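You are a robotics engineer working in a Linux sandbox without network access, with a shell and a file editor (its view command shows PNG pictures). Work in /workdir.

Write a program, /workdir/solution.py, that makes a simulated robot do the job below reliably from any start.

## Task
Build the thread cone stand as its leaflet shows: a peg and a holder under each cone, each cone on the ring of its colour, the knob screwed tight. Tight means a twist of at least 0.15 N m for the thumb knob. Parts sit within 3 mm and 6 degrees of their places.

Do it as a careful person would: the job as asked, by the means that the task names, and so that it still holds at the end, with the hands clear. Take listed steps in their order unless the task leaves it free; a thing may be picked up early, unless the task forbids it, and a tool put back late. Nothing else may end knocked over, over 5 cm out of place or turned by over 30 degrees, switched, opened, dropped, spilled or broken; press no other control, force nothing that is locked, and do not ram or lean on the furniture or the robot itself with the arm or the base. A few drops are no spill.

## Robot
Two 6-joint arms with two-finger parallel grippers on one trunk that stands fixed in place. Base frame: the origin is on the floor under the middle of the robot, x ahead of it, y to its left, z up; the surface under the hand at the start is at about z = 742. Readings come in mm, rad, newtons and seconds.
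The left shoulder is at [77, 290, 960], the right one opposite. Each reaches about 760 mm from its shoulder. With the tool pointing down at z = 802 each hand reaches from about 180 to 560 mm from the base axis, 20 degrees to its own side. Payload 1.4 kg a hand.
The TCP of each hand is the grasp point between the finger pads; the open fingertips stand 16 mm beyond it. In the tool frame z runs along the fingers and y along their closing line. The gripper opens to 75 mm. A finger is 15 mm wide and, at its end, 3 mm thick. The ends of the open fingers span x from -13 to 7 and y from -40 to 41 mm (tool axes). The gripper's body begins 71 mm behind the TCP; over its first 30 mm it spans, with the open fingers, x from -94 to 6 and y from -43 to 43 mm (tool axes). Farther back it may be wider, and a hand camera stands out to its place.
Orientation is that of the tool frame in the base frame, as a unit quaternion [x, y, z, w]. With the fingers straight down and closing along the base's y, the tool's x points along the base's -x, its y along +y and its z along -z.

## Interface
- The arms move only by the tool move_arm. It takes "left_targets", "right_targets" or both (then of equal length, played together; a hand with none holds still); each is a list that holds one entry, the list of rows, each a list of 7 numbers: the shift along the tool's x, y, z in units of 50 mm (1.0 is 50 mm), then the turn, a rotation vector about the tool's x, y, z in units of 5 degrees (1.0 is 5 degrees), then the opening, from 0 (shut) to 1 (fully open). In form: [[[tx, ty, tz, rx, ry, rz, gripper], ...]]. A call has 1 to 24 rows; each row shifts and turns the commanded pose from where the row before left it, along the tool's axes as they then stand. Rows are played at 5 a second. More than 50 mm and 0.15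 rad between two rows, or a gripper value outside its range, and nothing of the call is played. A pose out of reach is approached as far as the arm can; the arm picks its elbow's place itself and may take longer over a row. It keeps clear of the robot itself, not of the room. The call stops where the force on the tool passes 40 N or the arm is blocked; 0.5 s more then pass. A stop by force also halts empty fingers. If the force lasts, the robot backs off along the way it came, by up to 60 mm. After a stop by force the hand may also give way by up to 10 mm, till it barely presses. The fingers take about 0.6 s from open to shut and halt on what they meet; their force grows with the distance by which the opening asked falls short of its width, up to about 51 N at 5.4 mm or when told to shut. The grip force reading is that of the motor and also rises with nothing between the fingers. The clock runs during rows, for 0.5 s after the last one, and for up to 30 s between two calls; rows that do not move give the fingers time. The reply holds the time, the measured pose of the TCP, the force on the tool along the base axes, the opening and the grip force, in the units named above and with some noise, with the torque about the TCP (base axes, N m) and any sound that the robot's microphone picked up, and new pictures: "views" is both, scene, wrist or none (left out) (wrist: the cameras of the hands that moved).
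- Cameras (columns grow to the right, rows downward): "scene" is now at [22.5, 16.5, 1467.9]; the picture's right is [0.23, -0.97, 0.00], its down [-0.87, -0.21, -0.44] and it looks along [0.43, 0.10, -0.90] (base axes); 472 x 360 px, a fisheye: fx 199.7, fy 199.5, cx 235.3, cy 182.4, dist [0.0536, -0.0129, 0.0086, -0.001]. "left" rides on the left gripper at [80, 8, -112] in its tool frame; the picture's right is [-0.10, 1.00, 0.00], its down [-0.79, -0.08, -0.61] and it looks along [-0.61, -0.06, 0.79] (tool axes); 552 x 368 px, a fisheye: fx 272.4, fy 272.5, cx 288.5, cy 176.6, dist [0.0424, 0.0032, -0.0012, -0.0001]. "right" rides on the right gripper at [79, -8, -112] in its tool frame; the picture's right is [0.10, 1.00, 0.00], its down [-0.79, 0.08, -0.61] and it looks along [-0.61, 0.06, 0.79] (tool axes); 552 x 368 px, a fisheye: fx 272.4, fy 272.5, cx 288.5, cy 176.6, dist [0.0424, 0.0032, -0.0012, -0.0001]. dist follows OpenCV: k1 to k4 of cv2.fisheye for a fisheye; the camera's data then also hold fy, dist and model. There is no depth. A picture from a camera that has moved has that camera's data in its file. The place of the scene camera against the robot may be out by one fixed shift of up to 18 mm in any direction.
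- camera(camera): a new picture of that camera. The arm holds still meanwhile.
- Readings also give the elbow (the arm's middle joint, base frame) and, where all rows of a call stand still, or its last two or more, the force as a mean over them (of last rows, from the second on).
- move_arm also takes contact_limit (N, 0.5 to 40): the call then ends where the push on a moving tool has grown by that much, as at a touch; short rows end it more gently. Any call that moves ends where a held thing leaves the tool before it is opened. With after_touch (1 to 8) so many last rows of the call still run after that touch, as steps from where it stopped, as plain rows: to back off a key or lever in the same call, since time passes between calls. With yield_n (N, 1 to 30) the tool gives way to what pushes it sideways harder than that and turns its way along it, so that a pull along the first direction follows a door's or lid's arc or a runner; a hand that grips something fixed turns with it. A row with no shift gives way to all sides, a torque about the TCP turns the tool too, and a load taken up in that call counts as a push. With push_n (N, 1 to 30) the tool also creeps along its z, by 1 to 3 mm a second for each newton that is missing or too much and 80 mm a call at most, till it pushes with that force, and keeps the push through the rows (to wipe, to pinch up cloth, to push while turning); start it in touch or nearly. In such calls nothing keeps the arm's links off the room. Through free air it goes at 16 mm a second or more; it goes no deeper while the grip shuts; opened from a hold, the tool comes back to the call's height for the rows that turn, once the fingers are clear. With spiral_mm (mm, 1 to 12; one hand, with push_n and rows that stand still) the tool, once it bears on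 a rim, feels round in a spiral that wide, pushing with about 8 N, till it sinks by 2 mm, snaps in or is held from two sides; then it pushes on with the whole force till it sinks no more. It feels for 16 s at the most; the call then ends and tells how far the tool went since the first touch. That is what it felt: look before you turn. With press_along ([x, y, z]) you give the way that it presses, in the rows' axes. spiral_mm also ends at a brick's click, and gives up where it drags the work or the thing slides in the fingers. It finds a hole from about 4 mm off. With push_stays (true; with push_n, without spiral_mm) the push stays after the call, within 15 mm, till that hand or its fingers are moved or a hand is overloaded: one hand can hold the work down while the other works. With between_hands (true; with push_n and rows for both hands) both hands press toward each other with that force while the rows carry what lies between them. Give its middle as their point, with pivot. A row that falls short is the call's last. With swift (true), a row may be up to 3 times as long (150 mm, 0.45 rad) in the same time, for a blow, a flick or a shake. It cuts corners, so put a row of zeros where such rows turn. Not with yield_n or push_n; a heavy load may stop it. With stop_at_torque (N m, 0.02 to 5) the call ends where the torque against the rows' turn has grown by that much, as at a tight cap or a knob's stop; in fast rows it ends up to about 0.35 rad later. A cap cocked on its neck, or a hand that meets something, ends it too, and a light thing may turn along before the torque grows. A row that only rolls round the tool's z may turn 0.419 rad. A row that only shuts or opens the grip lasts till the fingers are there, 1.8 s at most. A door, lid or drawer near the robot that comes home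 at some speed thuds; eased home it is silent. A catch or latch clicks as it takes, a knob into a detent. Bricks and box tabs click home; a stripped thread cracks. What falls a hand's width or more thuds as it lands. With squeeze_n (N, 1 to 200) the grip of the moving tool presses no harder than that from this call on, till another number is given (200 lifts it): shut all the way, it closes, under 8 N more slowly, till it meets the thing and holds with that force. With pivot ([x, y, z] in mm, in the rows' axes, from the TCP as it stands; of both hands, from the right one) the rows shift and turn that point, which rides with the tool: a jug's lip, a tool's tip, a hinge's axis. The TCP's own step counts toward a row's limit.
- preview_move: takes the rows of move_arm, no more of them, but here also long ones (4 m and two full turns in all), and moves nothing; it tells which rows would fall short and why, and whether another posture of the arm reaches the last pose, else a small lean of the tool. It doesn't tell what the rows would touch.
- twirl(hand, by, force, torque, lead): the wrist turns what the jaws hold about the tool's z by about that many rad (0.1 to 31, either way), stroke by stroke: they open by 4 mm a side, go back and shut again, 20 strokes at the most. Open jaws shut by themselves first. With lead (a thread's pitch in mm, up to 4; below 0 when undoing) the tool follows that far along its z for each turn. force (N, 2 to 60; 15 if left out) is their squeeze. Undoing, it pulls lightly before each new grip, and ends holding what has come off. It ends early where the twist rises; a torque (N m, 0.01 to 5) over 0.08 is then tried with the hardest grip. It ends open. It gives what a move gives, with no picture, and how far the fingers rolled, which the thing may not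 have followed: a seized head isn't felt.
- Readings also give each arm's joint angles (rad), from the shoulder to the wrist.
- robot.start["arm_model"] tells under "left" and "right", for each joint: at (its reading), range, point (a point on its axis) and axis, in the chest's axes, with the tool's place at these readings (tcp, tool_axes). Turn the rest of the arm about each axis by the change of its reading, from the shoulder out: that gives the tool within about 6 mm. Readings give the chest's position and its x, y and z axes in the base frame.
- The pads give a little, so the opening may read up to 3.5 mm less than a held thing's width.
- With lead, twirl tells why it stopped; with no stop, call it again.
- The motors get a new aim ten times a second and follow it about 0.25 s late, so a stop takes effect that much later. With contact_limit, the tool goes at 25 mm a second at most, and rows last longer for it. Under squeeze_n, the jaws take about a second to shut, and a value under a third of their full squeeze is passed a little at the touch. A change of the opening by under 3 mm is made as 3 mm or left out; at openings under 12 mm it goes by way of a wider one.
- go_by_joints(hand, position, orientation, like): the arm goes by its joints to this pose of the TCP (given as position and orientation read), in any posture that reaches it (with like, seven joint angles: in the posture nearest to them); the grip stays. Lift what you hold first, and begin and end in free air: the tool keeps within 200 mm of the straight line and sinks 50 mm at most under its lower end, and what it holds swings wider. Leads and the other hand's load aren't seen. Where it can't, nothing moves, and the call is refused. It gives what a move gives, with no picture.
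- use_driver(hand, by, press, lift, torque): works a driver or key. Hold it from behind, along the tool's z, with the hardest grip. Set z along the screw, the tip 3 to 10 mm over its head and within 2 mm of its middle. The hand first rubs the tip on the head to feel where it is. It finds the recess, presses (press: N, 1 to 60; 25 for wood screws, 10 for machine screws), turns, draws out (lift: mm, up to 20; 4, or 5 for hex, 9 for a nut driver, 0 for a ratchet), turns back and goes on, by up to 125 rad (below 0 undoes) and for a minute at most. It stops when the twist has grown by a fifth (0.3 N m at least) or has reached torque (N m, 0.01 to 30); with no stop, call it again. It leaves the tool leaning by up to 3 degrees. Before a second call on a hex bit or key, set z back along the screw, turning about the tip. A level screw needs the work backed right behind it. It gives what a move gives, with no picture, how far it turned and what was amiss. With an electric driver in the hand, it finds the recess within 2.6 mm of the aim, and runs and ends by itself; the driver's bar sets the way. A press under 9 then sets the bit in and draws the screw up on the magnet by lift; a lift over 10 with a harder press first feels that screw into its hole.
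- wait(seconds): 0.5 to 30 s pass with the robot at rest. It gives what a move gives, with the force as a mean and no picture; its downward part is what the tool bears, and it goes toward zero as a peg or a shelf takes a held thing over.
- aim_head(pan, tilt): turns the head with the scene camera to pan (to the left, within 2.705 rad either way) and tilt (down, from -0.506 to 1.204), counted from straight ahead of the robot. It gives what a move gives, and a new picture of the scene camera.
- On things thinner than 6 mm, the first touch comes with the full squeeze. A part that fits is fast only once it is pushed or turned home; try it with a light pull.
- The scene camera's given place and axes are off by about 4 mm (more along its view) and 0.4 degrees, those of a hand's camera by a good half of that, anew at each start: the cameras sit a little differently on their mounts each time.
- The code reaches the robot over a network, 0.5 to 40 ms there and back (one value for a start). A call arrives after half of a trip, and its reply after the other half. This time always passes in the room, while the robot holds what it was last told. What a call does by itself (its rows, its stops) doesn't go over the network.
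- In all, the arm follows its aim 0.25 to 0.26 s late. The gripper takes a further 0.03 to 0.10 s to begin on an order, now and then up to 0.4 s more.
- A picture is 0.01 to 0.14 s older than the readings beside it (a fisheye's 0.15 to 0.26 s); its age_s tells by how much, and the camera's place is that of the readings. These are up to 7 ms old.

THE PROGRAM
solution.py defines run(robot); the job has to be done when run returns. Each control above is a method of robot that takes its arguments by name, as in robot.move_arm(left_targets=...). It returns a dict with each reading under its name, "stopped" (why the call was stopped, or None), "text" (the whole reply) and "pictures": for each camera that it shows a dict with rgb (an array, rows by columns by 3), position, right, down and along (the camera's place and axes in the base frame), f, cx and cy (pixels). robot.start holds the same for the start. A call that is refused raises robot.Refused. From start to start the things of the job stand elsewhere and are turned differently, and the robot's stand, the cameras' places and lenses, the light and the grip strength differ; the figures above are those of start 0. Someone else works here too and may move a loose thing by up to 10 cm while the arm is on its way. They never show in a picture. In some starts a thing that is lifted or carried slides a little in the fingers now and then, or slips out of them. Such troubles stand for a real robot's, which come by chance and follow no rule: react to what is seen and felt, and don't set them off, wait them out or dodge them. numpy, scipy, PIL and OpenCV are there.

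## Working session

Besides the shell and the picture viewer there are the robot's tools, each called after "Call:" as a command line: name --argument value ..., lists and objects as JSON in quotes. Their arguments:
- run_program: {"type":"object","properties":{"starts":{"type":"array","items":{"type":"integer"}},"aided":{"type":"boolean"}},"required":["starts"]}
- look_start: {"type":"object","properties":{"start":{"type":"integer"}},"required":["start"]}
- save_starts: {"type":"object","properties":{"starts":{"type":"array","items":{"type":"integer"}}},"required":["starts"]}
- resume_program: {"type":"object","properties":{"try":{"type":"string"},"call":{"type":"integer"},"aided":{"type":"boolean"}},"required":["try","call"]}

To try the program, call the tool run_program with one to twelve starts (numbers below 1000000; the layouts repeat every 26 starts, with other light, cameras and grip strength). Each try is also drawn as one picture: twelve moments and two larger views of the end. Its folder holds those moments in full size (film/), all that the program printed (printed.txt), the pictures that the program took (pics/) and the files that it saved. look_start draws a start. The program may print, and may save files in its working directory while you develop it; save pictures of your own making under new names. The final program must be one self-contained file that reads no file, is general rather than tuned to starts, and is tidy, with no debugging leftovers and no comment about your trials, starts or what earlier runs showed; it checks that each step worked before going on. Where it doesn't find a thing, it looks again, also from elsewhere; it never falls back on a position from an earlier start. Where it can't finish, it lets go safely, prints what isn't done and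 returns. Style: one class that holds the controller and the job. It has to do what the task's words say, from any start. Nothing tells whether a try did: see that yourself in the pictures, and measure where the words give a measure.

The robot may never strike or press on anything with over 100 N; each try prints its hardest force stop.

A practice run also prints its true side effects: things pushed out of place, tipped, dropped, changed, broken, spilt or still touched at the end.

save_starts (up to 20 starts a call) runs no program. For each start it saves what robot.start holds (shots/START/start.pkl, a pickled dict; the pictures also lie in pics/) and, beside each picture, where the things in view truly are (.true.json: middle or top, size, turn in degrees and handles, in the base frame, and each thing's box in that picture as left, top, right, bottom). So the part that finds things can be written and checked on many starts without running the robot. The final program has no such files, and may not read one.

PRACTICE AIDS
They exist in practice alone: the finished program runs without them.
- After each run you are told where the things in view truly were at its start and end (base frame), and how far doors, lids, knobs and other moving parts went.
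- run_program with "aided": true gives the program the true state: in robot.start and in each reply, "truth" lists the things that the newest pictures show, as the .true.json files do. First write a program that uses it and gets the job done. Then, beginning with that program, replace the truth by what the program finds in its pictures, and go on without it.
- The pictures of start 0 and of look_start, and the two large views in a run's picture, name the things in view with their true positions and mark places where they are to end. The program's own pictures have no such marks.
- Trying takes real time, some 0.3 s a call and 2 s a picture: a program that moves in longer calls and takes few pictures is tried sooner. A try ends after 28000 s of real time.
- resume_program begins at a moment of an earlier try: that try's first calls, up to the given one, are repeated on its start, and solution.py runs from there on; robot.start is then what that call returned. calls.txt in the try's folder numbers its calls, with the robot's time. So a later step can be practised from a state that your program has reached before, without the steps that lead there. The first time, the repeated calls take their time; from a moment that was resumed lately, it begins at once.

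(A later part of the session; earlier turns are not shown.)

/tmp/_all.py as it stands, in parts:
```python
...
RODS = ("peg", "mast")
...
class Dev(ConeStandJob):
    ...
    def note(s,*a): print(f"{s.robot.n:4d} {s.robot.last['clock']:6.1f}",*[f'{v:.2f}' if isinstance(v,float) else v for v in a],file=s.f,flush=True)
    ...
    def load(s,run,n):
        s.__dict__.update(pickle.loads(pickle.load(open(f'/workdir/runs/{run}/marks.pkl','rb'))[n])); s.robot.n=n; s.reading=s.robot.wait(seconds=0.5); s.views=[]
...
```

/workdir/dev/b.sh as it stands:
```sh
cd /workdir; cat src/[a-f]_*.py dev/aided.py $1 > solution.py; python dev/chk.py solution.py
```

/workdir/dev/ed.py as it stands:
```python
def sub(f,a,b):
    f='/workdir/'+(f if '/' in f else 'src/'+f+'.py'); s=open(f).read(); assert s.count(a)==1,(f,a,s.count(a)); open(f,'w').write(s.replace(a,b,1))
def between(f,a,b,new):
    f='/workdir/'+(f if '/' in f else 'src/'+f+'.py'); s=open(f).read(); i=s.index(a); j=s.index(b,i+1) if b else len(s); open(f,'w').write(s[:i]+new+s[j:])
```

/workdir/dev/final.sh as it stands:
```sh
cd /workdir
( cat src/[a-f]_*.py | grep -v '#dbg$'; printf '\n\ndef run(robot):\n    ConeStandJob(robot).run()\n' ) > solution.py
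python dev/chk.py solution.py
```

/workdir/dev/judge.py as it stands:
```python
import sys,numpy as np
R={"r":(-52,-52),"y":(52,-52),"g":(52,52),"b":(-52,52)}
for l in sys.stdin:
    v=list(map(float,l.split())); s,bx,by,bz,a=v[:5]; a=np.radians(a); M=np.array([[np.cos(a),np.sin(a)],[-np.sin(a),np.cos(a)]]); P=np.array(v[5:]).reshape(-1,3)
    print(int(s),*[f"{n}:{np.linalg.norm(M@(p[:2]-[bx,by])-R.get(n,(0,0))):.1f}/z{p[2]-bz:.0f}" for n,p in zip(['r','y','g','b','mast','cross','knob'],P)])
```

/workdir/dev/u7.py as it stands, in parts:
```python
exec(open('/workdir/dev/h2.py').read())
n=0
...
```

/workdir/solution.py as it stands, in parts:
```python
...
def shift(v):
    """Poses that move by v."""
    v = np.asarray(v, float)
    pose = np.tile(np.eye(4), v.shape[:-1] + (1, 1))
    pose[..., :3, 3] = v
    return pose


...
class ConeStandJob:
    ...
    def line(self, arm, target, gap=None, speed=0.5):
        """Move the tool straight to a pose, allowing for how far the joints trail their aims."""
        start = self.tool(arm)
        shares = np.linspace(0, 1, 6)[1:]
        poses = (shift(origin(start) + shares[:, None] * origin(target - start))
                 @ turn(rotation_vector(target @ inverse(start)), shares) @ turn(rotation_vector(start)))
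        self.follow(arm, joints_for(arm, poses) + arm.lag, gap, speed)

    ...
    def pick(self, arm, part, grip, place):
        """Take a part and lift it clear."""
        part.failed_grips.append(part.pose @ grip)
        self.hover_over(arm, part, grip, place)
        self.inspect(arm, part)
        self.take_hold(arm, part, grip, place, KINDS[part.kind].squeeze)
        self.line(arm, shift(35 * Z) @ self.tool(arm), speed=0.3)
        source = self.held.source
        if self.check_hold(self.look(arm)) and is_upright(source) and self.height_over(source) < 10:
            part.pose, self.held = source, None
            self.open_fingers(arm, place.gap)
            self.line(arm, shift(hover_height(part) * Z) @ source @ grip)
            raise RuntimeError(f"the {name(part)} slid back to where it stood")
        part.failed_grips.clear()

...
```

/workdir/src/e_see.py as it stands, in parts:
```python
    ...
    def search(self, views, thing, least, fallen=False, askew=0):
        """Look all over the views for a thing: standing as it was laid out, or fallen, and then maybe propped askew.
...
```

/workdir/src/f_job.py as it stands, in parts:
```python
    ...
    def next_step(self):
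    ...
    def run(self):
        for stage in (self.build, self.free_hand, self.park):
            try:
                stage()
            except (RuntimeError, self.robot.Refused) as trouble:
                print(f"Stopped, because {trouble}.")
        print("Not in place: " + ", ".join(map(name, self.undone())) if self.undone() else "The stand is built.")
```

```bash
cd /workdir; cat dev/m13.py; echo ----; cat dev/m12.py; ls runs | tail -5; diff -r dev/src_054 src | head -120
```

```text
class Play(Aided):
    def open_seats(s,kind):
        return {c:v for c,v in Aided.open_seats(s,kind).items() if c in('red',None)}
    def leave(s,goal,felt):
        if s.held.part.kind=='cone':
            arm=s.held.arm
            for k in range(12):
                w=turn(Z,k*np.pi/6)[:3,0]
                s.bear([(shift(1.5*Z+3*w)@goal,f*w) for f in (2,3.5,3.5)],hold=2); s.look(arm)
                T={t['name']:t for t in s.robot.truth}; c,b=T['red thread cone'],T['cone stand base']
                s.note('PLAY',k*30,np.subtract(c['centre'],b['centre']),c['tilt'],b['centre'],b['yaw'],origin(s.held_pose()-goal))
            raise SystemExit
        return Aided.leave(s,goal,felt)
def main(job):
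    job.__class__=Play; seen=set()
    for t in job.things:
        if t.kind in('mast','cross','knob') or t.kind=='cone' and t.colour!='red': t.home=True
    Play.undone=lambda s:[t for t in Aided.undone(s) if t.seat is not None or s.open_seats(t.kind)]
    job.QUIET=True
    job.run()
----
class KnobTest(Aided):
    stage=0; attempt=0
    def fetch(s,kind):
        k=[t for t in s.things if t.kind=='knob'][0]
        if kind=='knob' and s.stage==0 and k.pose is not None:
            s.stage=1; k.pose=about(middle(k),turn(X,np.pi))@k.pose; s.note('TROUBLE pretend upside down')
        return Aided.fetch(s,kind)
    def inspect(s,arm,part):
        if s.stage==1:
            s.stage=2; keep=HOLE_DARK; globals()['HOLE_DARK']=-9
            try: return Aided.inspect(s,arm,part)
            finally: globals()['HOLE_DARK']=keep
        return Aided.inspect(s,arm,part)
    def hook_in(s,goal,way):
        if s.held.part.kind=='knob':
            s.attempt+=1
            if s.attempt<3: s.note('TROUBLE injected offset'); goal=shift([-9*way,6*np.cross(Z,way)][s.attempt-1])@goal
        return Aided.hook_in(s,goal,way)
    def is_started(s,goal):
        if s.held.part.kind=='knob' and s.attempt<3:
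            s.press(goal,4); return s.takes_thread(goal)
        return Aided.is_started(s,goal)
    def knob_truth(s,arm): pass
def main(job):
    job.__class__=KnobTest; job.LIMIT=1300
    for t in job.things:
        if t.kind in ('peg','holder','cone'): t.home=True
    job.QUIET=True
    job.run()
053_start178
054_start121
054_start131
054_start155
054_start220
diff -r dev/src_054/e_see.py src/e_see.py
80c80
<     def can_rest(self, part):
---
>     def can_rest(self, thing):
82,85c82,85
<         under = np.r_[middle(part)[:2], lowest(part, part.pose) - 8]
<         needed = np.ptp(corners(part), axis=0).min() / 2 - (10 if part.kind == "cone" else 2)
<         return (room_at(middle(part), self.known()) > needed
<                 and (under[2] < self.table or room_at(under, self.known()) < 0))
---
>         under, others = np.r_[middle(thing)[:2], lowest(thing, thing.pose) - 8], self.known(thing)
>         needed = np.ptp(corners(thing), axis=0).min() / 2 - (10 if thing.kind == "cone" else 2)
>         return thing.kind not in KINDS or (room_at(middle(thing), others) > needed
>                                            and (under[2] < self.table or room_at(under, others) < 0))
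101c101
<                 if found.score > best.score and found.shown > 0.5 and (thing.kind not in KINDS or self.can_rest(guess)):
---
>                 if found.score > best.score and found.shown > 0.5 and self.can_rest(guess):
118c118
<         missing = [thing for thing in things if thing.pose is None]
---
>         missing = [thing for thing in things if thing.pose is None or not self.can_rest(thing)]
267c267
<     def see_seated(self, views, part, seat, spread, least=GONE):
---
>     def see_seated(self, views, part, seat, spread, least):
282c282,284
<         return self.see_seated(views, part, part.seat, self.find_base_again(views[-1], origin(part.seat)))
---
>         """Whether a started part shows at its seat. A peg shows but faintly against the base."""
>         spread = self.find_base_again(views[-1], origin(part.seat))
>         return self.see_seated(views, part, part.seat, spread, GONE if part.kind == "peg" else FOUND)
312,313c314,315
<     def check_hold(self, view, suspect=False):
<         """See that the part is in the fingers, and how it sits there. Returns whether it has slid a good way.
---
>     def hold_guesses(self, suspect):
>         """How the held part may sit: as it did, turned, lower than it was gripped, or still standing where it stood.
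315c317
<         Where that is suspected, less evidence of it will do.
---
>         Each guess is a pose, its spreads and the evidence that it needs, which is less where a slide is suspected.
316a319,330
>         part, source = self.held.part, self.held.source
>         carried = self.tool(self.held.arm) @ inverse(source @ self.held.grip)
>         yield part.pose, [0.8, 0.5, 0.5, 0.2, 0.2, 0.3], 0
>         yield part.pose, [2, 0.4, 2.5, 0.3, 16 if suspect else 8, 0.5], 0.03 if suspect else 0.18
>         for depth in np.arange(0, min(hover_height(part) - 24, 40), 6):
>             aside = max(depth / 10, 1)
>             yield carried @ shift(-depth * Z) @ source, [aside, 0.5, 2, 0.2, 1, 0.3], 0.04 if suspect else 0.11
>         if is_upright(source) and np.linalg.norm(origin(part.pose - source)) < 40:
>             yield source, [2, 2, 1, 1, 1, 0.3], 0.04
> 
>     def check_hold(self, view, suspect=False):
>         """See that the part is in the fingers, and how it sits there. Returns whether it has slid a good way."""
322,329c336,342
<         still, sunk = (new_thing(part.kind, part.pose, part.colour, HELD_MARKS) for _ in range(2))
<         hidden, lower = [depth_map(view, others)], rises(-np.arange(4, hover_height(part) - 24, 1.5)) @ part.pose
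<         sunk.pose = lower[match([view], hidden, sunk, lower, 2.5).evidence.argmax()]
<         ways = [locate([view], still, others, pads, [0.8, 0.5, 0.5, 0.2, 0.2, 0.3]),
<                 locate([view], sunk, others, pads, [1, 0.5, 1.5, 0.2, 1, 0.3]),
<                 locate([view], still, others, pads, [2, 0.4, 2.5, 0.3, 16 if suspect else 8, 0.5])]
<         evidence = match([view], hidden, still, np.array([way.pose for way in ways]), 1.5).evidence
<         found = ways[np.argmax(evidence - ([0, 0.04, 0.05] if suspect else [0, 0.11, 0.2]))]
---
>         starts, spreads, needed = zip(*self.hold_guesses(suspect))
>         guesses = [new_thing(part.kind, pose, part.colour, HELD_MARKS) for pose in starts]
>         ways = [locate([view], guess, others, pads, spread) for guess, spread in zip(guesses, spreads)]
>         poses = np.array([way.pose for way in ways])
>         turned = np.linalg.norm((poses - tool @ inverse(self.held.grip))[:, :3, 2], axis=1)
>         evidence = match([view], [depth_map(view, others)], guesses[0], poses, 1.5).evidence
>         found = ways[np.argmax(evidence - needed - 0.15 * turned)]
331c344
<         if found is not ways[0]: self.note('SLID', evidence * 100)  #dbg
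---
>         if found is not ways[0]: self.note('SLID', np.array(evidence) * 100)  #dbg
diff -r dev/src_054/f_job.py src/f_job.py
29d28
<         part.failed_grips.clear()
31c30,36
<         self.check_hold(self.look(arm))
---
>         source = self.held.source
>         if self.check_hold(self.look(arm)) and is_upright(source) and self.height_over(source) < 10:
>             part.pose, self.held = source, None
>             self.open_fingers(arm, place.gap)
>             self.line(arm, shift(hover_height(part) * Z) @ source @ grip)
>             raise RuntimeError(f"the {name(part)} slid back to where it stood")
>         part.failed_grips.clear()
249c254,259
<         self.leave(goal, part.kind != "knob" and self.push_home(goal))
---
>         felt_home = part.kind != "knob" and self.push_home(goal)
>         if np.hypot(*origin(self.held_pose() - goal)[:2]) > 20:
>             part.seat = None
>             self.comes_away(goal)
>             raise RuntimeError(f"the {name(part)} went down beside its seat")
>         self.leave(goal, felt_home)
```

```bash
cd /workdir; grep -h -B1 "THREAD" runs/0{4[7-9],5}*/notes.txt | grep turned | python -c "
import sys,re,numpy as np
v=np.array([re.search(r'turned \[([^]]*)\]',l)[1].split() for l in sys.stdin],float); print(len(v),np.sort(np.hypot(v[:,0],v[:,1]))[-8:].round(1))"
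cat > dev/m16.py <<'E'
def main(job):
    job.load('054_start155',174); job.errand=None; job.get_bearings=lambda:None; job.QUIET=True
    for t in job.things:
        if t.kind not in RODS: t.home=True
    try: job.next_step(); job.next_step()
    except RuntimeError as e: job.note('TROUBLE',e)
    job.run()
E
sh dev/b.sh dev/m16.py
```

```text
20 [ 4.4  4.4  5.   6.4  7.   7.4  8.5 11.5]
unused time
```

Call:
resume_program --try "054_start155" --call 174 --aided true

```text
start 155: the program ran to its end; ended at 443 s after 67 calls; force stops 0; side effects: none; picture: runs/055_start155/film.png
truly, at the start (base frame, mm): cone stand base middle [457.0, 115.0, 745.0], turned -80.0 degrees; spool peg middle [469.0, 518.0, 786.0], turned -91.0 degrees; cone holder middle [599.0, 425.0, 746.0], turned 120.0 degrees; red thread cone middle [709.0, -243.0, 789.0], turned -117.0 degrees; spool peg middle [469.0, 468.0, 786.0], turned -91.0 degrees; cone holder middle [242.0, 399.0, 746.0], turned -158.0 degrees; yellow thread cone middle [620.0, -34.0, 789.0], turned 95.0 degrees; spool peg middle [468.0, 418.0, 786.0], turned -91.0 degrees; cone holder middle [298.0, 284.0, 746.0], turned 44.0 degrees; green thread cone middle [299.0, 34.0, 789.0], turned 26.0 degrees; spool peg middle [467.0, 368.0, 786.0], turned -91.0 degrees; cone holder middle [300.0, 465.0, 746.0], turned 5.0 degrees; blue thread cone middle [629.0, 114.0, 789.0], turned -87.0 degrees; square mast middle [467.0, 318.0, 844.0], turned -91.0 degrees; thread guide cross middle [492.0, -113.0, 741.0], turned -82.0 degrees; thumb knob middle [385.0, 257.0, 742.0], turned -168.0 degrees
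truly, at the end (base frame, mm): cone stand base middle [457.0, 115.0, 745.0], turned -80.0 degrees; spool peg middle [415.0, 55.0, 788.0], turned -156.0 degrees; cone holder middle [599.0, 425.0, 746.0], turned 120.0 degrees; red thread cone middle [709.0, -243.0, 789.0], turned -117.0 degrees; spool peg middle [499.0, 175.0, 788.0], turned -64.0 degrees; yellow thread cone middle [620.0, -34.0, 789.0], turned 95.0 degrees; spool peg middle [517.0, 73.0, 788.0], turned -20.0 degrees; spool peg middle [397.0, 158.0, 788.0], turned -169.0 degrees; blue thread cone middle [629.0, 114.0, 789.0], turned -87.0 degrees; square mast middle [457.0, 115.0, 846.0], turned -80.0 degrees; thread guide cross middle [492.0, -113.0, 741.0], turned -82.0 degrees
The stand is built.
```

```bash
cd /workdir; cut -c1-170 runs/055_start155/notes.txt | grep -v -E "drag|hover|push" | head -30
```

```text
 175  330.5 MARK
 175  330.5 ===== mast left 20.00 44.33 [469.4 335.6 748. ] None
 177  333.5 inspect [-1.1 -0.1 -1.5] 0.76 0.86 err [ 0.8 -0.9 -2.6] tilt 0.0/0
 183  341.6 gripped [-1.3  0.1 -1.6] 17.10 57.40
 185  343.6 SLID [33.6 41.5 41.5 43.8 44.2 44.  49.1 48.9 48.1 48.4]
 185  343.6 hold [  0.5   0.2 -33.1] [ 0.3 -0.1  0.1] 0.90 0.86 err [ 2.2 -1.  28.9] tilt 0.6/1 -> [ 2.8 -0.8 -4.2] tilt 0.2/1 gap 17.10
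 188  348.1 TROUBLE the mast slid back to where it stood
 209  384.9 REPORT co2 co4 co3 co3 ma3 cr5 ho4 ho2 ho2 ho2 kn3
 209  384.9 MARK
 209  384.9 ===== mast left 60.00 38.48 [468.3 335.7 746.5] None
 212  397.3 inspect [ 0.7 -1.6 -0.2] 0.60 0.41 err [ 1.9 -3.3 -2.7] tilt 0.0/0
 215  402.6 gripped [-0.7 -0.2  0.4] 17.10 56.60
 217  404.7 hold [-0.8  0.1  0.8] [-0. -0. -0.] 0.86 0.68 err [ 1.3 -2.7 -2.9] tilt 1.7/1 -> [ 0.6 -2.6 -2.1] tilt 1.7/1 gap 17.10
 217  404.7 bring mast 30.93 [ 1.   0.2 -0. ]
 219  408.6 hold [-0.1 -0.   0. ] [ 0.  0. -0.] 0.83 0.68 err [ 2.1 -1.4 -1.8] tilt 0.4/0 -> [ 2.  -1.4 -1.8] tilt 0.5/0 gap 17.10
 219  408.6 NO BASE 0.00 0.00
 226  418.1    touch [-8.1  2.4 -0.1] rot [-0.9  7.4 -0.5] F [-0.1, -0.8, 6.0] T [0.06, 0.18, 0.03]
 230  424.7    upright [ 3.6 -4.1 -0.6] rot [-0.3 -0.2  0. ] F [1.6, -1.9, 3.0] T [0.01, 0.08, 0.02]
 233  430.1    eased [-6.2 -4.   0.2] rot [-0.4  0.6 -0.1] F [3.9, -0.4, 1.5] T [-0.01, 0.24, 0.0]
 238  434.5 NO BASE 0.00 0.00
 238  434.5 VERIFY mast 0.00 [ 0.4 -0.1 -0.9] 0.81 0.80 true [-0. -0.  0.] tilt 0 base [457.0, 115.0, 745.0] -80.0
 240  440.1 END peg[52,-52,56]t1 peg[-52,52,56]t0 peg[52,52,56]t0 peg[-53,-52,56]t0 mast[0,0,114]t0
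```

```bash
cd /workdir; cat > /tmp/e1.py <<'E'
import sys; sys.path.insert(0,'/workdir/dev')
from ed import *
sub('f_job','''slid back to where it stood")
        part.failed_grips.clear()
''','''slid back to where it stood")
''')
sub('f_job',"        self.line(arm, shift(35","        part.failed_grips.clear()\n        self.line(arm, shift(35")
sub('f_job','"""Take a part and lift it clear."""','"""Take a part and lift it clear. One that stays standing between the fingers is let go, to be taken anew."""')
E
python /tmp/e1.py; sh dev/final.sh; awk 'length>120' solution.py | wc -l; grep -c -E "dbg|self\.note|self\.trace" solution.py; wc -l solution.py; rm -rf dev/src_056; cp -r src dev/src_056; cp solution.py dev/final_056.py
```

```text
0
0
1936 solution.py
```

Call:
run_program --starts '[226,227,228,229,230,231]'

```text
start 226: the program ran to its end; ended at 1282 s after 692 calls; force stops 0; side effects: none; picture: runs/056_start226/film.png
truly, at the start (base frame, mm): cone stand base middle [447.0, 30.0, 761.0], turned 9.0 degrees; spool peg middle [527.0, 393.0, 802.0], turned -90.0 degrees; cone holder middle [306.0, -109.0, 762.0], turned -10.0 degrees; red thread cone middle [633.0, 87.0, 805.0], turned -9.0 degrees; spool peg middle [527.0, 343.0, 802.0], turned -90.0 degrees; cone holder middle [390.0, 213.0, 762.0], turned 108.0 degrees; yellow thread cone middle [628.0, -83.0, 805.0], turned 32.0 degrees; spool peg middle [527.0, 293.0, 802.0], turned -90.0 degrees; cone holder middle [314.0, 313.0, 762.0], turned 166.0 degrees; green thread cone middle [452.0, -348.0, 805.0], turned 88.0 degrees; spool peg middle [527.0, 243.0, 802.0], turned -90.0 degrees; cone holder middle [387.0, 385.0, 762.0], turned 65.0 degrees; blue thread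 cone middle [694.0, -265.0, 805.0], turned -42.0 degrees; square mast middle [527.0, 193.0, 860.0], turned -90.0 degrees; thread guide cross middle [370.0, -243.0, 757.0], turned -87.0 degrees; thumb knob middle [428.0, 473.0, 758.0], turned -12.0 degrees
truly, at the end (base frame, mm): cone stand base middle [446.0, 30.0, 761.0], turned 9.0 degrees; red thread cone middle [403.0, -30.0, 831.0], turned 49.0 degrees; yellow thread cone middle [505.0, -14.0, 831.0], turned 115.0 degrees; green thread cone middle [490.0, 91.0, 831.0], turned 96.0 degrees; blue thread cone middle [385.0, 74.0, 831.0], turned -59.0 degrees; square mast middle [446.0, 30.0, 862.0], turned -81.0 degrees; thread guide cross middle [446.0, 30.0, 950.0], turned -81.0 degrees; thumb knob middle [446.0, 30.0, 969.0], turned -69.0 degrees
Looking again, because the holder is no longer where it was.
The stand is built.

start 227: the program ran to its end; ended at 1283 s after 721 calls; force stops 0; side effects: none; picture: runs/056_start227/film.png
truly, at the start (base frame, mm): cone stand base middle [465.0, -47.0, 762.0], turned 82.0 degrees; spool peg middle [548.0, 300.0, 802.0], turned -94.0 degrees; cone holder middle [409.0, 165.0, 763.0], turned -54.0 degrees; red thread cone middle [428.0, -221.0, 806.0], turned 113.0 degrees; spool peg middle [545.0, 250.0, 802.0], turned -94.0 degrees; cone holder middle [318.0, 30.0, 763.0], turned -41.0 degrees; yellow thread cone middle [625.0, -56.0, 806.0], turned -125.0 degrees; spool peg middle [541.0, 200.0, 802.0], turned -94.0 degrees; cone holder middle [686.0, 347.0, 763.0], turned -142.0 degrees; green thread cone middle [555.0, -222.0, 806.0], turned 157.0 degrees; spool peg middle [538.0, 151.0, 802.0], turned -94.0 degrees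; cone holder middle [552.0, 402.0, 763.0], turned -18.0 degrees; blue thread cone middle [528.0, -350.0, 806.0], turned 54.0 degrees; square mast middle [534.0, 101.0, 861.0], turned -94.0 degrees; thread guide cross middle [352.0, -349.0, 758.0], turned 51.0 degrees; thumb knob middle [634.0, 260.0, 758.0], turned 146.0 degrees
truly, at the end (base frame, mm): cone stand base middle [465.0, -46.0, 762.0], turned 82.0 degrees; red thread cone middle [508.0, -106.0, 832.0], turned 78.0 degrees; yellow thread cone middle [523.0, -2.0, 832.0], turned -151.0 degrees; green thread cone middle [420.0, 12.0, 832.0], turned -111.0 degrees; blue thread cone middle [406.0, -91.0, 832.0], turned 95.0 degrees; square mast middle [465.0, -46.0, 863.0], turned -98.0 degrees; thread guide cross middle [465.0, -46.0, 951.0], turned 82.0 degrees; thumb knob middle [465.0, -46.0, 969.0], turned 116.0 degrees
The stand is built.

start 228: the program ran to its end; ended at 1143 s after 628 calls; force stops 0; side effects: none; picture: runs/056_start228/film.png
truly, at the start (base frame, mm): cone stand base middle [415.0, 27.0, 754.0], turned -92.0 degrees; spool peg middle [502.0, 379.0, 795.0], turned -73.0 degrees; cone holder middle [243.0, -18.0, 755.0], turned -11.0 degrees; red thread cone middle [393.0, -285.0, 798.0], turned -112.0 degrees; spool peg middle [517.0, 331.0, 795.0], turned -73.0 degrees; cone holder middle [272.0, 379.0, 755.0], turned 18.0 degrees; yellow thread cone middle [412.0, -171.0, 798.0], turned 109.0 degrees; spool peg middle [531.0, 283.0, 795.0], turned -73.0 degrees; cone holder middle [360.0, 381.0, 755.0], turned 145.0 degrees; green thread cone middle [592.0, 43.0, 798.0], turned -69.0 degrees; spool peg middle [546.0, 235.0, 795.0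], turned -73.0 degrees; cone holder middle [275.0, 226.0, 755.0], turned -55.0 degrees; blue thread cone middle [491.0, -272.0, 798.0], turned 45.0 degrees; square mast middle [560.0, 187.0, 853.0], turned -73.0 degrees; thread guide cross middle [283.0, -192.0, 750.0], turned -96.0 degrees; thumb knob middle [364.0, 183.0, 751.0], turned 71.0 degrees
truly, at the end (base frame, mm): cone stand base middle [415.0, 27.0, 754.0], turned -92.0 degrees; red thread cone middle [364.0, 82.0, 824.0], turned -87.0 degrees; yellow thread cone middle [361.0, -24.0, 824.0], turned 126.0 degrees; green thread cone middle [465.0, -26.0, 824.0], turned -29.0 degrees; blue thread cone middle [469.0, 77.0, 824.0], turned 24.0 degrees; square mast middle [415.0, 27.0, 855.0], turned -92.0 degrees; thread guide cross middle [415.0, 27.0, 943.0], turned -3.0 degrees; thumb knob middle [415.0, 27.0, 962.0], turned 101.0 degrees
The stand is built.

start 229: the program ran to its end; ended at 1271 s after 714 calls; force stops 0; side effects: none; picture: runs/056_start229/film.png
truly, at the start (base frame, mm): cone stand base middle [453.0, -26.0, 745.0], turned -91.0 degrees; spool peg middle [457.0, 359.0, 785.0], turned -90.0 degrees; cone holder middle [539.0, 204.0, 746.0], turned 80.0 degrees; red thread cone middle [440.0, -355.0, 789.0], turned 166.0 degrees; spool peg middle [457.0, 309.0, 785.0], turned -90.0 degrees; cone holder middle [536.0, 320.0, 746.0], turned -172.0 degrees; yellow thread cone middle [249.0, 123.0, 789.0], turned -30.0 degrees; spool peg middle [458.0, 259.0, 785.0], turned -90.0 degrees; cone holder middle [246.0, 25.0, 746.0], turned -63.0 degrees; green thread cone middle [699.0, -207.0, 789.0], turned -108.0 degrees; spool peg middle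 [458.0, 209.0, 785.0], turned -90.0 degrees; cone holder middle [351.0, 159.0, 746.0], turned -54.0 degrees; blue thread cone middle [553.0, -218.0, 789.0], turned 73.0 degrees; square mast middle [458.0, 159.0, 844.0], turned -90.0 degrees; thread guide cross middle [263.0, -215.0, 741.0], turned 174.0 degrees; thumb knob middle [357.0, 419.0, 741.0], turned -162.0 degrees
truly, at the end (base frame, mm): cone stand base middle [453.0, -25.0, 745.0], turned -91.0 degrees; red thread cone middle [401.0, 26.0, 815.0], turned -105.0 degrees; yellow thread cone middle [400.0, -76.0, 815.0], turned -126.0 degrees; green thread cone middle [504.0, -79.0, 815.0], turned -74.0 degrees; blue thread cone middle [505.0, 25.0, 815.0], turned 40.0 degrees; square mast middle [453.0, -26.0, 846.0], turned -91.0 degrees; thread guide cross middle [453.0, -26.0, 934.0], turned -94.0 degrees; thumb knob middle [453.0, -26.0, 952.0], turned 164.0 degrees
The stand is built.

start 230: the program ran to its end; ended at 1142 s after 671 calls; force stops 0; side effects: none; picture: runs/056_start230/film.png
truly, at the start (base frame, mm): cone stand base middle [388.0, 68.0, 747.0], turned -87.0 degrees; spool peg middle [463.0, 448.0, 788.0], turned -98.0 degrees; cone holder middle [560.0, 216.0, 748.0], turned 62.0 degrees; red thread cone middle [486.0, -328.0, 791.0], turned -168.0 degrees; spool peg middle [456.0, 398.0, 788.0], turned -98.0 degrees; cone holder middle [236.0, 23.0, 748.0], turned 128.0 degrees; yellow thread cone middle [278.0, -142.0, 791.0], turned 88.0 degrees; spool peg middle [449.0, 349.0, 788.0], turned -98.0 degrees; cone holder middle [550.0, 120.0, 748.0], turned -157.0 degrees; green thread cone middle [367.0, -133.0, 791.0], turned -71.0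 degrees; spool peg middle [442.0, 299.0, 788.0], turned -98.0 degrees; cone holder middle [317.0, 312.0, 748.0], turned 79.0 degrees; blue thread cone middle [536.0, -154.0, 791.0], turned -94.0 degrees; square mast middle [435.0, 250.0, 846.0], turned -98.0 degrees; thread guide cross middle [373.0, -321.0, 743.0], turned 96.0 degrees; thumb knob middle [223.0, 136.0, 744.0], turned 137.0 degrees
truly, at the end (base frame, mm): cone stand base middle [388.0, 68.0, 747.0], turned -87.0 degrees; red thread cone middle [331.0, 119.0, 817.0], turned -68.0 degrees; yellow thread cone middle [338.0, 13.0, 817.0], turned 67.0 degrees; green thread cone middle [442.0, 19.0, 817.0], turned -44.0 degrees; blue thread cone middle [436.0, 124.0, 817.0], turned -164.0 degrees; square mast middle [387.0, 68.0, 848.0], turned -87.0 degrees; thread guide cross middle [387.0, 68.0, 936.0], turned 96.0 degrees; thumb knob middle [387.0, 68.0, 955.0], turned 129.0 degrees
The stand is built.

start 231: the program ran to its end; ended at 1339 s after 740 calls; force stops 0; side effects: none; picture: runs/056_start231/film.png
truly, at the start (base frame, mm): cone stand base middle [426.0, -155.0, 753.0], turned 77.0 degrees; spool peg middle [652.0, 153.0, 793.0], turned -111.0 degrees; cone holder middle [389.0, 60.0, 754.0], turned -33.0 degrees; red thread cone middle [458.0, -538.0, 797.0], turned -115.0 degrees; spool peg middle [634.0, 106.0, 793.0], turned -111.0 degrees; cone holder middle [402.0, 167.0, 754.0], turned -15.0 degrees; yellow thread cone middle [595.0, -171.0, 797.0], turned 34.0 degrees; spool peg middle [616.0, 60.0, 793.0], turned -111.0 degrees; cone holder middle [304.0, 27.0, 754.0], turned -164.0 degrees; green thread cone middle [328.0, -493.0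, 797.0], turned -137.0 degrees; spool peg middle [598.0, 13.0, 793.0], turned -111.0 degrees; cone holder middle [564.0, 243.0, 754.0], turned 169.0 degrees; blue thread cone middle [241.0, -392.0, 797.0], turned -60.0 degrees; square mast middle [580.0, -34.0, 852.0], turned -111.0 degrees; thread guide cross middle [429.0, -357.0, 749.0], turned -173.0 degrees; thumb knob middle [638.0, 311.0, 749.0], turned -68.0 degrees
truly, at the end (base frame, mm): cone stand base middle [425.0, -153.0, 753.0], turned 77.0 degrees; red thread cone middle [463.0, -216.0, 823.0], turned -96.0 degrees; yellow thread cone middle [488.0, -114.0, 823.0], turned -14.0 degrees; green thread cone middle [386.0, -90.0, 823.0], turned -42.0 degrees; blue thread cone middle [364.0, -192.0, 823.0], turned -101.0 degrees; square mast middle [425.0, -153.0, 854.0], turned -104.0 degrees; thread guide cross middle [425.0, -154.0, 942.0], turned 164.0 degrees; thumb knob middle [425.0, -154.0, 960.0], turned -110.0 degrees
Looking again, because the green cone is no longer where it was.
The stand is built.
```

```bash
cd /workdir; python dev/judge.py <<'E'
226 446 30 761 9 403 -30 831 505 -14 831 490 91 831 385 74 831 446 30 862 446 30 950 446 30 969
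227 465 -46 762 82 508 -106 832 523 -2 832 420 12 832 406 -91 832 465 -46 863 465 -46 951 465 -46 969
228 415 27 754 -92 364 82 824 361 -24 824 465 -26 824 469 77 824 415 27 855 415 27 943 415 27 962
229 453 -25 745 -91 401 26 815 400 -76 815 504 -79 815 505 25 815 453 -26 846 453 -26 934 453 -26 952
230 388 68 747 -87 331 119 817 338 13 817 442 19 817 436 124 817 387 68 848 387 68 936 387 68 955
231 425 -153 753 77 463 -216 823 488 -114 823 386 -90 823 364 -192 823 425 -153 854 425 -154 942 425 -154 960
E
ls runs/056_start230 runs/056_start230/film
```

```text
226 r:0.6/z70 y:0.9/z70 g:1.7/z70 b:1.7/z70 mast:0.0/z101 cross:0.0/z189 knob:0.0/z208
227 r:1.8/z70 y:0.8/z70 g:1.0/z70 b:0.8/z70 mast:0.0/z101 cross:0.0/z189 knob:0.0/z207
228 r:1.5/z70 y:0.9/z70 g:0.8/z70 b:0.3/z70 mast:0.0/z101 cross:0.0/z189 knob:0.0/z208
229 r:2.1/z70 y:0.1/z70 g:1.1/z70 b:1.4/z70 mast:1.0/z101 cross:1.0/z189 knob:1.0/z207
230 r:3.0/z70 y:0.9/z70 g:0.7/z70 b:1.8/z70 mast:1.0/z101 cross:1.0/z189 knob:1.0/z208
231 r:1.2/z70 y:0.6/z70 g:0.6/z70 b:1.4/z70 mast:0.0/z101 cross:1.0/z189 knob:1.0/z207
runs/056_start230:
calls.txt
film
film.png
pics
printed.txt
solution.py

runs/056_start230/film:
00_0s.png
01_34s.png
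02_74s.png
03_152s.png
04_214s.png
05_299s.png
06_373s.png
07_513s.png
08_709s.png
09_878s.png
10_1029s.png
11_1142s.png
```

View /workdir/runs/056_start230/film.png

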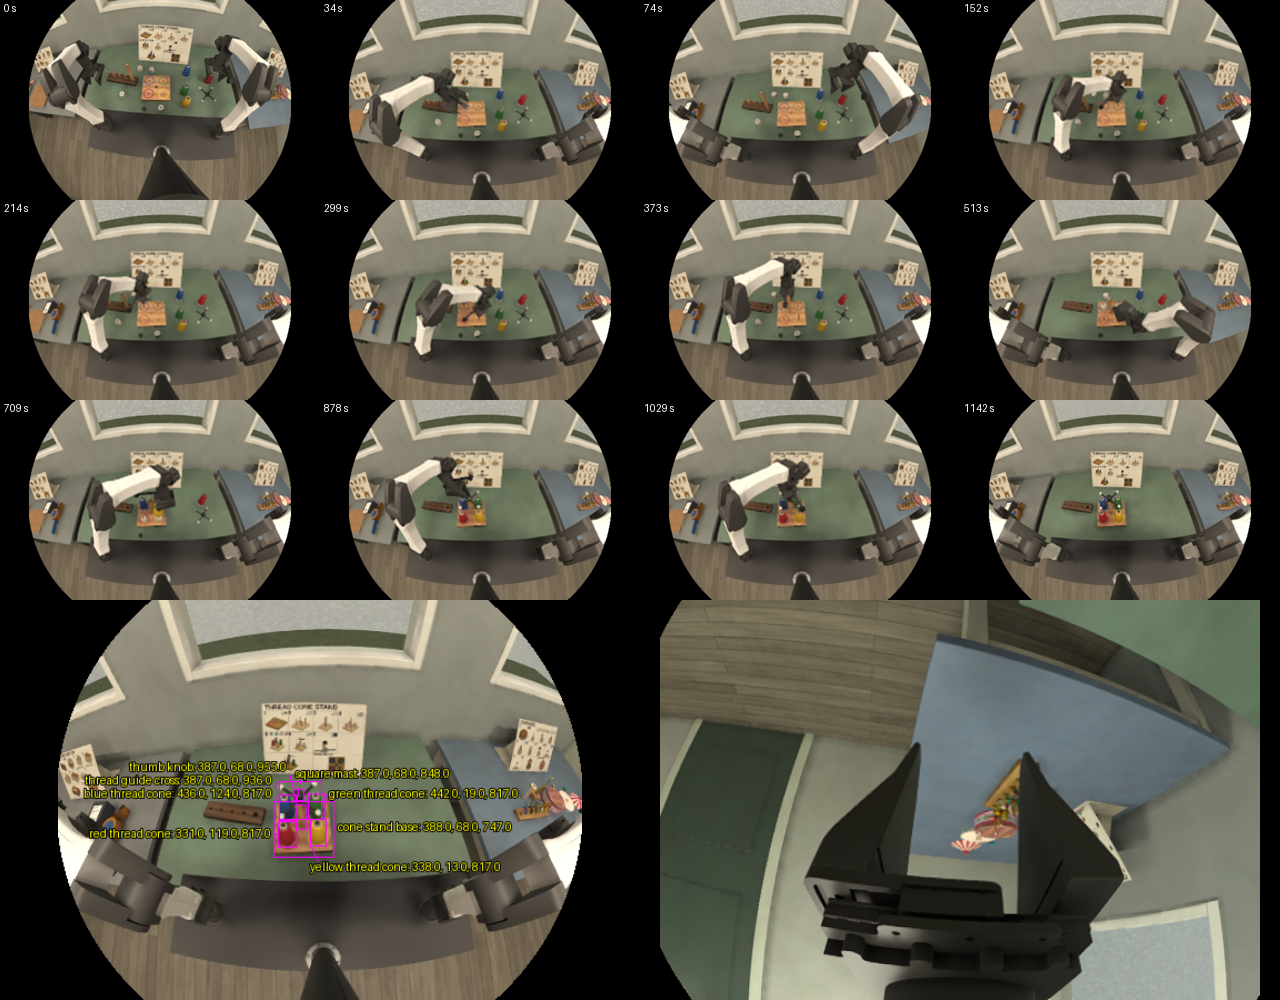

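Call:
run_program --starts '[232,233,234,235,236,237]'

```text
start 232: the program ran to its end; ended at 1126 s after 628 calls; force stops 0; side effects: none; picture: runs/057_start232/film.png
truly, at the start (base frame, mm): cone stand base middle [328.0, -39.0, 761.0], turned 81.0 degrees; spool peg middle [541.0, 341.0, 801.0], turned -86.0 degrees; cone holder middle [349.0, 196.0, 762.0], turned 142.0 degrees; red thread cone middle [446.0, -251.0, 805.0], turned 157.0 degrees; spool peg middle [545.0, 291.0, 801.0], turned -86.0 degrees; cone holder middle [376.0, 464.0, 762.0], turned 20.0 degrees; yellow thread cone middle [513.0, -95.0, 805.0], turned 88.0 degrees; spool peg middle [548.0, 242.0, 801.0], turned -86.0 degrees; cone holder middle [399.0, 386.0, 762.0], turned -92.0 degrees; green thread cone middle [362.0, -223.0, 805.0], turned 73.0 degrees; spool peg middle [552.0, 192.0, 801.0], turned -86.0 degrees; cone holder middle [390.0, 310.0, 762.0], turned 153.0 degrees; blue thread cone middle [217.0, -207.0, 805.0], turned -84.0 degrees; square mast middle [556.0, 142.0, 860.0], turned -86.0 degrees; thread guide cross middle [225.0, -344.0, 757.0], turned -27.0 degrees; thumb knob middle [248.0, 288.0, 757.0], turned 153.0 degrees
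truly, at the end (base frame, mm): cone stand base middle [328.0, -39.0, 761.0], turned 81.0 degrees; spool peg middle [284.0, 21.0, 804.0], turned -143.0 degrees; red thread cone middle [371.0, -99.0, 831.0], turned 147.0 degrees; spool peg middle [371.0, -99.0, 804.0], turned -71.0 degrees; cone holder middle [285.0, 22.0, 788.0], turned -51.0 degrees; yellow thread cone middle [387.0, 5.0, 831.0], turned 124.0 degrees; spool peg middle [388.0, 5.0, 804.0], turned -37.0 degrees; cone holder middle [268.0, -81.0, 788.0], turned 137.0 degrees; green thread cone middle [285.0, 21.0, 831.0], turned 140.0 degrees; spool peg middle [268.0, -81.0, 804.0], turned -69.0 degrees; cone holder middle [388.0, 5.0, 788.0], turned 45.0 degrees; blue thread cone middle [269.0, -82.0, 831.0], turned 89.0 degrees; square mast middle [328.0, -39.0, 862.0], turned -99.0 degrees; thread guide cross middle [328.0, -39.0, 950.0], turned 81.0 degrees; thumb knob middle [328.0, -39.0, 968.0], turned 169.0 degrees
The stand is built.

start 233: the program ran to its end; ended at 998 s after 569 calls; force stops 0; side effects: none; picture: runs/057_start233/film.png
truly, at the start (base frame, mm): cone stand base middle [457.0, 115.0, 745.0], turned -80.0 degrees; spool peg middle [469.0, 518.0, 786.0], turned -91.0 degrees; cone holder middle [599.0, 425.0, 746.0], turned 120.0 degrees; red thread cone middle [709.0, -243.0, 789.0], turned -117.0 degrees; spool peg middle [469.0, 468.0, 786.0], turned -91.0 degrees; cone holder middle [242.0, 399.0, 746.0], turned -158.0 degrees; yellow thread cone middle [620.0, -34.0, 789.0], turned 95.0 degrees; spool peg middle [468.0, 418.0, 786.0], turned -91.0 degrees; cone holder middle [298.0, 284.0, 746.0], turned 44.0 degrees; green thread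 cone middle [299.0, 34.0, 789.0], turned 26.0 degrees; spool peg middle [467.0, 368.0, 786.0], turned -91.0 degrees; cone holder middle [300.0, 465.0, 746.0], turned 5.0 degrees; blue thread cone middle [629.0, 114.0, 789.0], turned -87.0 degrees; square mast middle [467.0, 318.0, 844.0], turned -91.0 degrees; thread guide cross middle [492.0, -113.0, 741.0], turned -82.0 degrees; thumb knob middle [385.0, 257.0, 742.0], turned -168.0 degrees
truly, at the end (base frame, mm): cone stand base middle [457.0, 115.0, 745.0], turned -80.0 degrees; red thread cone middle [395.0, 157.0, 815.0], turned -92.0 degrees; spool peg middle [414.0, 55.0, 788.0], turned -155.0 degrees; yellow thread cone middle [413.0, 55.0, 815.0], turned 114.0 degrees; green thread cone middle [517.0, 72.0, 815.0], turned 71.0 degrees; blue thread cone middle [499.0, 175.0, 815.0], turned -125.0 degrees; square mast middle [457.0, 115.0, 846.0], turned -81.0 degrees; thread guide cross middle [457.0, 115.0, 934.0], turned -78.0 degrees; thumb knob middle [457.0, 115.0, 953.0], turned -127.0 degrees
The stand is built.

start 234: the program ran to its end; ended at 1099 s after 596 calls; force stops 0; side effects: none; picture: runs/057_start234/film.png
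truly, at the start (base frame, mm): cone stand base middle [362.0, 84.0, 755.0], turned -97.0 degrees; spool peg middle [369.0, 466.0, 795.0], turned -80.0 degrees; cone holder middle [269.0, 301.0, 756.0], turned -167.0 degrees; red thread cone middle [519.0, -235.0, 799.0], turned 61.0 degrees; spool peg middle [379.0, 417.0, 795.0], turned -80.0 degrees; cone holder middle [210.0, 400.0, 756.0], turned 34.0 degrees; yellow thread cone middle [380.0, -95.0, 799.0], turned -81.0 degrees; spool peg middle [388.0, 368.0, 795.0], turned -80.0 degrees; cone holder middle [260.0, -116.0, 756.0], turned -171.0 degrees; green thread cone middle [712.0, -79.0, 799.0], turned -104.0 degrees; spool peg middle [397.0, 319.0, 795.0], turned -80.0 degrees; cone holder middle [488.0, 326.0, 756.0], turned 90.0 degrees; blue thread cone middle [522.0, -133.0, 799.0], turned -25.0 degrees; square mast middle [406.0, 270.0, 854.0], turned -80.0 degrees; thread guide cross middle [355.0, -245.0, 751.0], turned -42.0 degrees; thumb knob middle [507.0, 261.0, 751.0], turned -138.0 degrees
truly, at the end (base frame, mm): cone stand base middle [362.0, 84.0, 755.0], turned -97.0 degrees; cone holder middle [304.0, 38.0, 782.0], turned -2.0 degrees; red thread cone middle [315.0, 142.0, 825.0], turned 65.0 degrees; yellow thread cone middle [303.0, 37.0, 825.0], turned -64.0 degrees; green thread cone middle [409.0, 26.0, 825.0], turned -2.0 degrees; spool peg middle [304.0, 38.0, 797.0], turned 173.0 degrees; blue thread cone middle [419.0, 130.0, 825.0], turned -92.0 degrees; square mast middle [362.0, 84.0, 856.0], turned -97.0 degrees; thread guide cross middle [362.0, 84.0, 944.0], turned -7.0 degrees; thumb knob middle [362.0, 84.0, 962.0], turned -106.0 degrees; peg holder middle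 [387.0, 366.0, 755.0], turned -79.0 degrees
The stand is built.

start 235: the program ran to its end; ended at 1571 s after 872 calls; force stops 0; side effects: none; picture: runs/057_start235/film.png
truly, at the start (base frame, mm): cone stand base middle [493.0, -108.0, 750.0], turned 0.0 degrees; spool peg middle [536.0, 248.0, 791.0], turned -102.0 degrees; cone holder middle [301.0, 113.0, 751.0], turned -100.0 degrees; red thread cone middle [478.0, -281.0, 794.0], turned 29.0 degrees; spool peg middle [526.0, 199.0, 791.0], turned -102.0 degrees; cone holder middle [274.0, -45.0, 751.0], turned -104.0 degrees; yellow thread cone middle [283.0, -241.0, 794.0], turned 38.0 degrees; spool peg middle [515.0, 150.0, 791.0], turned -102.0 degrees; cone holder middle [275.0, -119.0, 751.0], turned -177.0 degrees; green thread cone middle [489.0, -406.0, 794.0], turned -101.0 degrees; spool peg middle [505.0, 101.0, 791.0], turned -102.0 degrees; cone holder middle [623.0, 80.0, 751.0], turned 85.0 degrees; blue thread cone middle [375.0, -504.0, 794.0], turned -40.0 degrees; square mast middle [495.0, 52.0, 849.0], turned -102.0 degrees; thread guide cross middle [305.0, -378.0, 746.0], turned -180.0 degrees; thumb knob middle [494.0, 318.0, 747.0], turned 69.0 degrees
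truly, at the end (base frame, mm): cone stand base middle [492.0, -106.0, 750.0], turned 0.0 degrees; red thread cone middle [438.0, -158.0, 820.0], turned 65.0 degrees; yellow thread cone middle [545.0, -158.0, 820.0], turned 37.0 degrees; green thread cone middle [544.0, -53.0, 820.0], turned -63.0 degrees; blue thread cone middle [440.0, -53.0, 820.0], turned 106.0 degrees; square mast middle [492.0, -106.0, 851.0], turned 180.0 degrees; thread guide cross middle [492.0, -106.0, 939.0], turned -90.0 degrees; thumb knob middle [492.0, -106.0, 958.0], turned 60.0 degrees
Looking again, because the right arm was stopped: stopped in row 4 (right hand): the held thing left the tool; the commanded pose is now the measured one.
Looking again, because the left arm was stopped: stopped in row 8 (left hand): the held thing left the tool; the commanded pose is now the measured one.
Looking again, because the right arm was stopped: stopped in row 13 (right hand): the held thing left the tool; the commanded pose is now the measured one.
The stand is built.

start 236: the program ran to its end; ended at 1457 s after 867 calls; force stops 0; side effects: none; picture: runs/057_start236/film.png
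truly, at the start (base frame, mm): cone stand base middle [511.0, -31.0, 745.0], turned -179.0 degrees; spool peg middle [528.0, 335.0, 785.0], turned -89.0 degrees; cone holder middle [300.0, 184.0, 746.0], turned -1.0 degrees; red thread cone middle [561.0, -337.0, 789.0], turned -94.0 degrees; spool peg middle [529.0, 285.0, 785.0], turned -89.0 degrees; cone holder middle [309.0, 2.0, 746.0], turned 87.0 degrees; yellow thread cone middle [505.0, -196.0, 789.0], turned -163.0 degrees; spool peg middle [530.0, 235.0, 785.0], turned -89.0 degrees; cone holder middle [377.0, 121.0, 746.0], turned 64.0 degrees; green thread cone middle [305.0, -135.0, 789.0], turned 165.0 degrees; spool peg middle [531.0, 185.0, 785.0], turned -89.0 degrees; cone holder middle [650.0, 278.0, 746.0], turned 58.0 degrees; blue thread cone middle [448.0, -347.0, 789.0], turned 160.0 degrees; square mast middle [532.0, 135.0, 844.0], turned -89.0 degrees; thread guide cross middle [321.0, -353.0, 741.0], turned -163.0 degrees; thumb knob middle [389.0, 376.0, 741.0], turned 28.0 degrees
truly, at the end (base frame, mm): cone stand base middle [509.0, -31.0, 745.0], turned -179.0 degrees; red thread cone middle [560.0, 23.0, 815.0], turned -107.0 degrees; yellow thread cone middle [456.0, 19.0, 815.0], turned -136.0 degrees; green thread cone middle [457.0, -83.0, 815.0], turned 166.0 degrees; blue thread cone middle [560.0, -83.0, 815.0], turned -95.0 degrees; square mast middle [509.0, -31.0, 846.0], turned -88.0 degrees; thread guide cross middle [510.0, -31.0, 934.0], turned -88.0 degrees; thumb knob middle [509.0, -31.0, 952.0], turned -7.0 degrees
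Looking again, because the yellow cone is no longer where it was.
The stand is built.

start 237: the program ran to its end; ended at 1067 s after 586 calls; force stops 0; side effects: none; picture: runs/057_start237/film.png
truly, at the start (base frame, mm): cone stand base middle [473.0, -258.0, 746.0], turned -102.0 degrees; spool peg middle [528.0, 87.0, 787.0], turned -120.0 degrees; cone holder middle [516.0, 198.0, 747.0], turned 115.0 degrees; red thread cone middle [543.0, -440.0, 790.0], turned 28.0 degrees; spool peg middle [503.0, 44.0, 787.0], turned -120.0 degrees; cone holder middle [322.0, 41.0, 747.0], turned 63.0 degrees; yellow thread cone middle [240.0, -308.0, 790.0], turned 164.0 degrees; spool peg middle [478.0, 1.0, 787.0], turned -120.0 degrees; cone holder middle [316.0, -215.0, 747.0], turned -175.0 degrees; green thread cone middle [443.0, -442.0, 790.0], turned 43.0 degrees; spool peg middle [453.0, -43.0, 787.0], turned -120.0 degrees; cone holder middle [346.0, -57.0, 747.0], turned 171.0 degrees; blue thread cone middle [237.0, -203.0, 790.0], turned 171.0 degrees; square mast middle [428.0, -86.0, 845.0], turned -120.0 degrees; thread guide cross middle [260.0, -508.0, 742.0], turned -19.0 degrees; thumb knob middle [603.0, 48.0, 743.0], turned -55.0 degrees
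truly, at the end (base frame, mm): cone stand base middle [472.0, -258.0, 746.0], turned -102.0 degrees; spool peg middle [433.0, -195.0, 789.0], turned -137.0 degrees; cone holder middle [433.0, -195.0, 773.0], turned 77.0 degrees; red thread cone middle [434.0, -195.0, 816.0], turned -135.0 degrees; spool peg middle [534.0, -219.0, 789.0], turned -148.0 degrees; yellow thread cone middle [410.0, -297.0, 816.0], turned 107.0 degrees; cone holder middle [512.0, -319.0, 773.0], turned 138.0 degrees; green thread cone middle [512.0, -321.0, 816.0], turned 48.0 degrees; spool peg middle [410.0, -297.0, 789.0], turned 123.0 degrees; cone holder middle [534.0, -218.0, 773.0], turned 179.0 degrees; blue thread cone middle [534.0, -219.0, 816.0], turned -171.0 degrees; square mast middle [472.0, -258.0, 847.0], turned 167.0 degrees; thread guide cross middle [472.0, -258.0, 935.0], turned 76.0 degrees; thumb knob middle [472.0, -258.0, 954.0], turned -15.0 degrees
The stand is built.
```

```bash
cd /workdir; python dev/judge.py <<'E'
232 328 -39 761 81 371 -99 831 387 5 831 285 21 831 269 -82 831 328 -39 862 328 -39 950 328 -39 968
233 457 115 745 -80 395 157 815 413 55 815 517 72 815 499 175 815 457 115 846 457 115 934 457 115 953
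234 362 84 755 -97 315 142 825 303 37 825 409 26 825 419 130 825 362 84 856 362 84 944 362 84 962
235 492 -106 750 0 438 -158 820 545 -158 820 544 -53 820 440 -53 820 492 -106 851 492 -106 939 492 -106 958
236 509 -31 745 -179 560 23 815 456 19 815 457 -83 815 560 -83 815 509 -31 846 510 -31 934 509 -31 952
237 472 -258 746 -102 434 -195 816 410 -297 816 512 -321 816 534 -219 816 472 -258 847 472 -258 935 472 -258 954
E
cmp solution.py runs/057_start237/solution.py && cmp solution.py runs/056_start226/solution.py && echo same; sed -n 1,60p solution.py; grep -n -E "^class |open\(|pickle|truth|start [0-9]|trial|dbg" solution.py; tail -5 solution.py
```

```text
232 r:0.6/z70 y:0.9/z70 g:0.6/z70 b:0.5/z70 mast:0.0/z101 cross:0.0/z189 knob:0.0/z207
233 r:1.8/z70 y:1.8/z70 g:0.9/z70 b:0.3/z70 mast:0.0/z101 cross:0.0/z189 knob:0.0/z208
234 r:1.7/z70 y:2.0/z70 g:1.7/z70 b:1.2/z70 mast:0.0/z101 cross:0.0/z189 knob:0.0/z207
235 r:2.0/z70 y:1.0/z70 g:1.0/z70 b:1.0/z70 mast:0.0/z101 cross:0.0/z189 knob:0.0/z208
236 r:1.1/z70 y:1.1/z70 g:1.3/z70 b:2.1/z70 mast:0.0/z101 cross:1.0/z189 knob:0.0/z207
237 r:2.4/z70 y:1.1/z70 g:1.3/z70 b:1.1/z70 mast:0.0/z101 cross:0.0/z189 knob:0.0/z208
same
"""Build the thread cone stand in its leaflet's order: pegs, mast, holders, cones, cross, knob.

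Lengths are in mm, angles in rad, forces in N. A pose is a 4 x 4 matrix in the robot's base frame; a part's own
frame has its origin in the middle of its foot and z along its axis.
"""
from types import SimpleNamespace as Record

import cv2
import numpy as np
from scipy.ndimage import uniform_filter1d
from scipy.optimize import least_squares, linear_sum_assignment
from scipy.sparse.csgraph import dijkstra
from scipy.spatial import ConvexHull
from scipy.spatial.transform import Rotation

X, Y, Z = np.eye(3)


# ---------------------------------------------------------------------------------------------------- geometry

def unit(v):
    return v / np.maximum(np.linalg.norm(v, axis=-1, keepdims=True), 1e-9)


def shift(v):
    """Poses that move by v."""
    v = np.asarray(v, float)
    pose = np.tile(np.eye(4), v.shape[:-1] + (1, 1))
    pose[..., :3, 3] = v
    return pose


def rises(heights):
    """Poses that move up by each of these heights."""
    return shift(np.outer(heights, Z))


def turn(axis, angle=1.0):
    """Poses that turn by the rotation vectors angle * axis."""
    v = np.asarray(angle, float)[..., None] * axis
    pose = shift(0 * v)
    pose[..., :3, :3] = Rotation.from_rotvec(v.reshape(-1, 3)).as_matrix().reshape(v.shape + (3,))
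    return pose


def inverse(pose):
    return np.linalg.inv(pose)


def origin(pose):
    return pose[..., :3, 3]


def carry(pose, points):
    """Points given in a pose's frame, seen from outside it."""
    return np.asarray(points, float) @ np.swapaxes(pose[..., :3, :3], -1, -2) + (
        origin(pose)[..., None, :] if pose.ndim > 2 else origin(pose))


def rotation_vector(pose):
788:class ConeStandJob:
        print("Not in place: " + ", ".join(map(name, self.undone())) if self.undone() else "The stand is built.")


def run(robot):
    ConeStandJob(robot).run()
```

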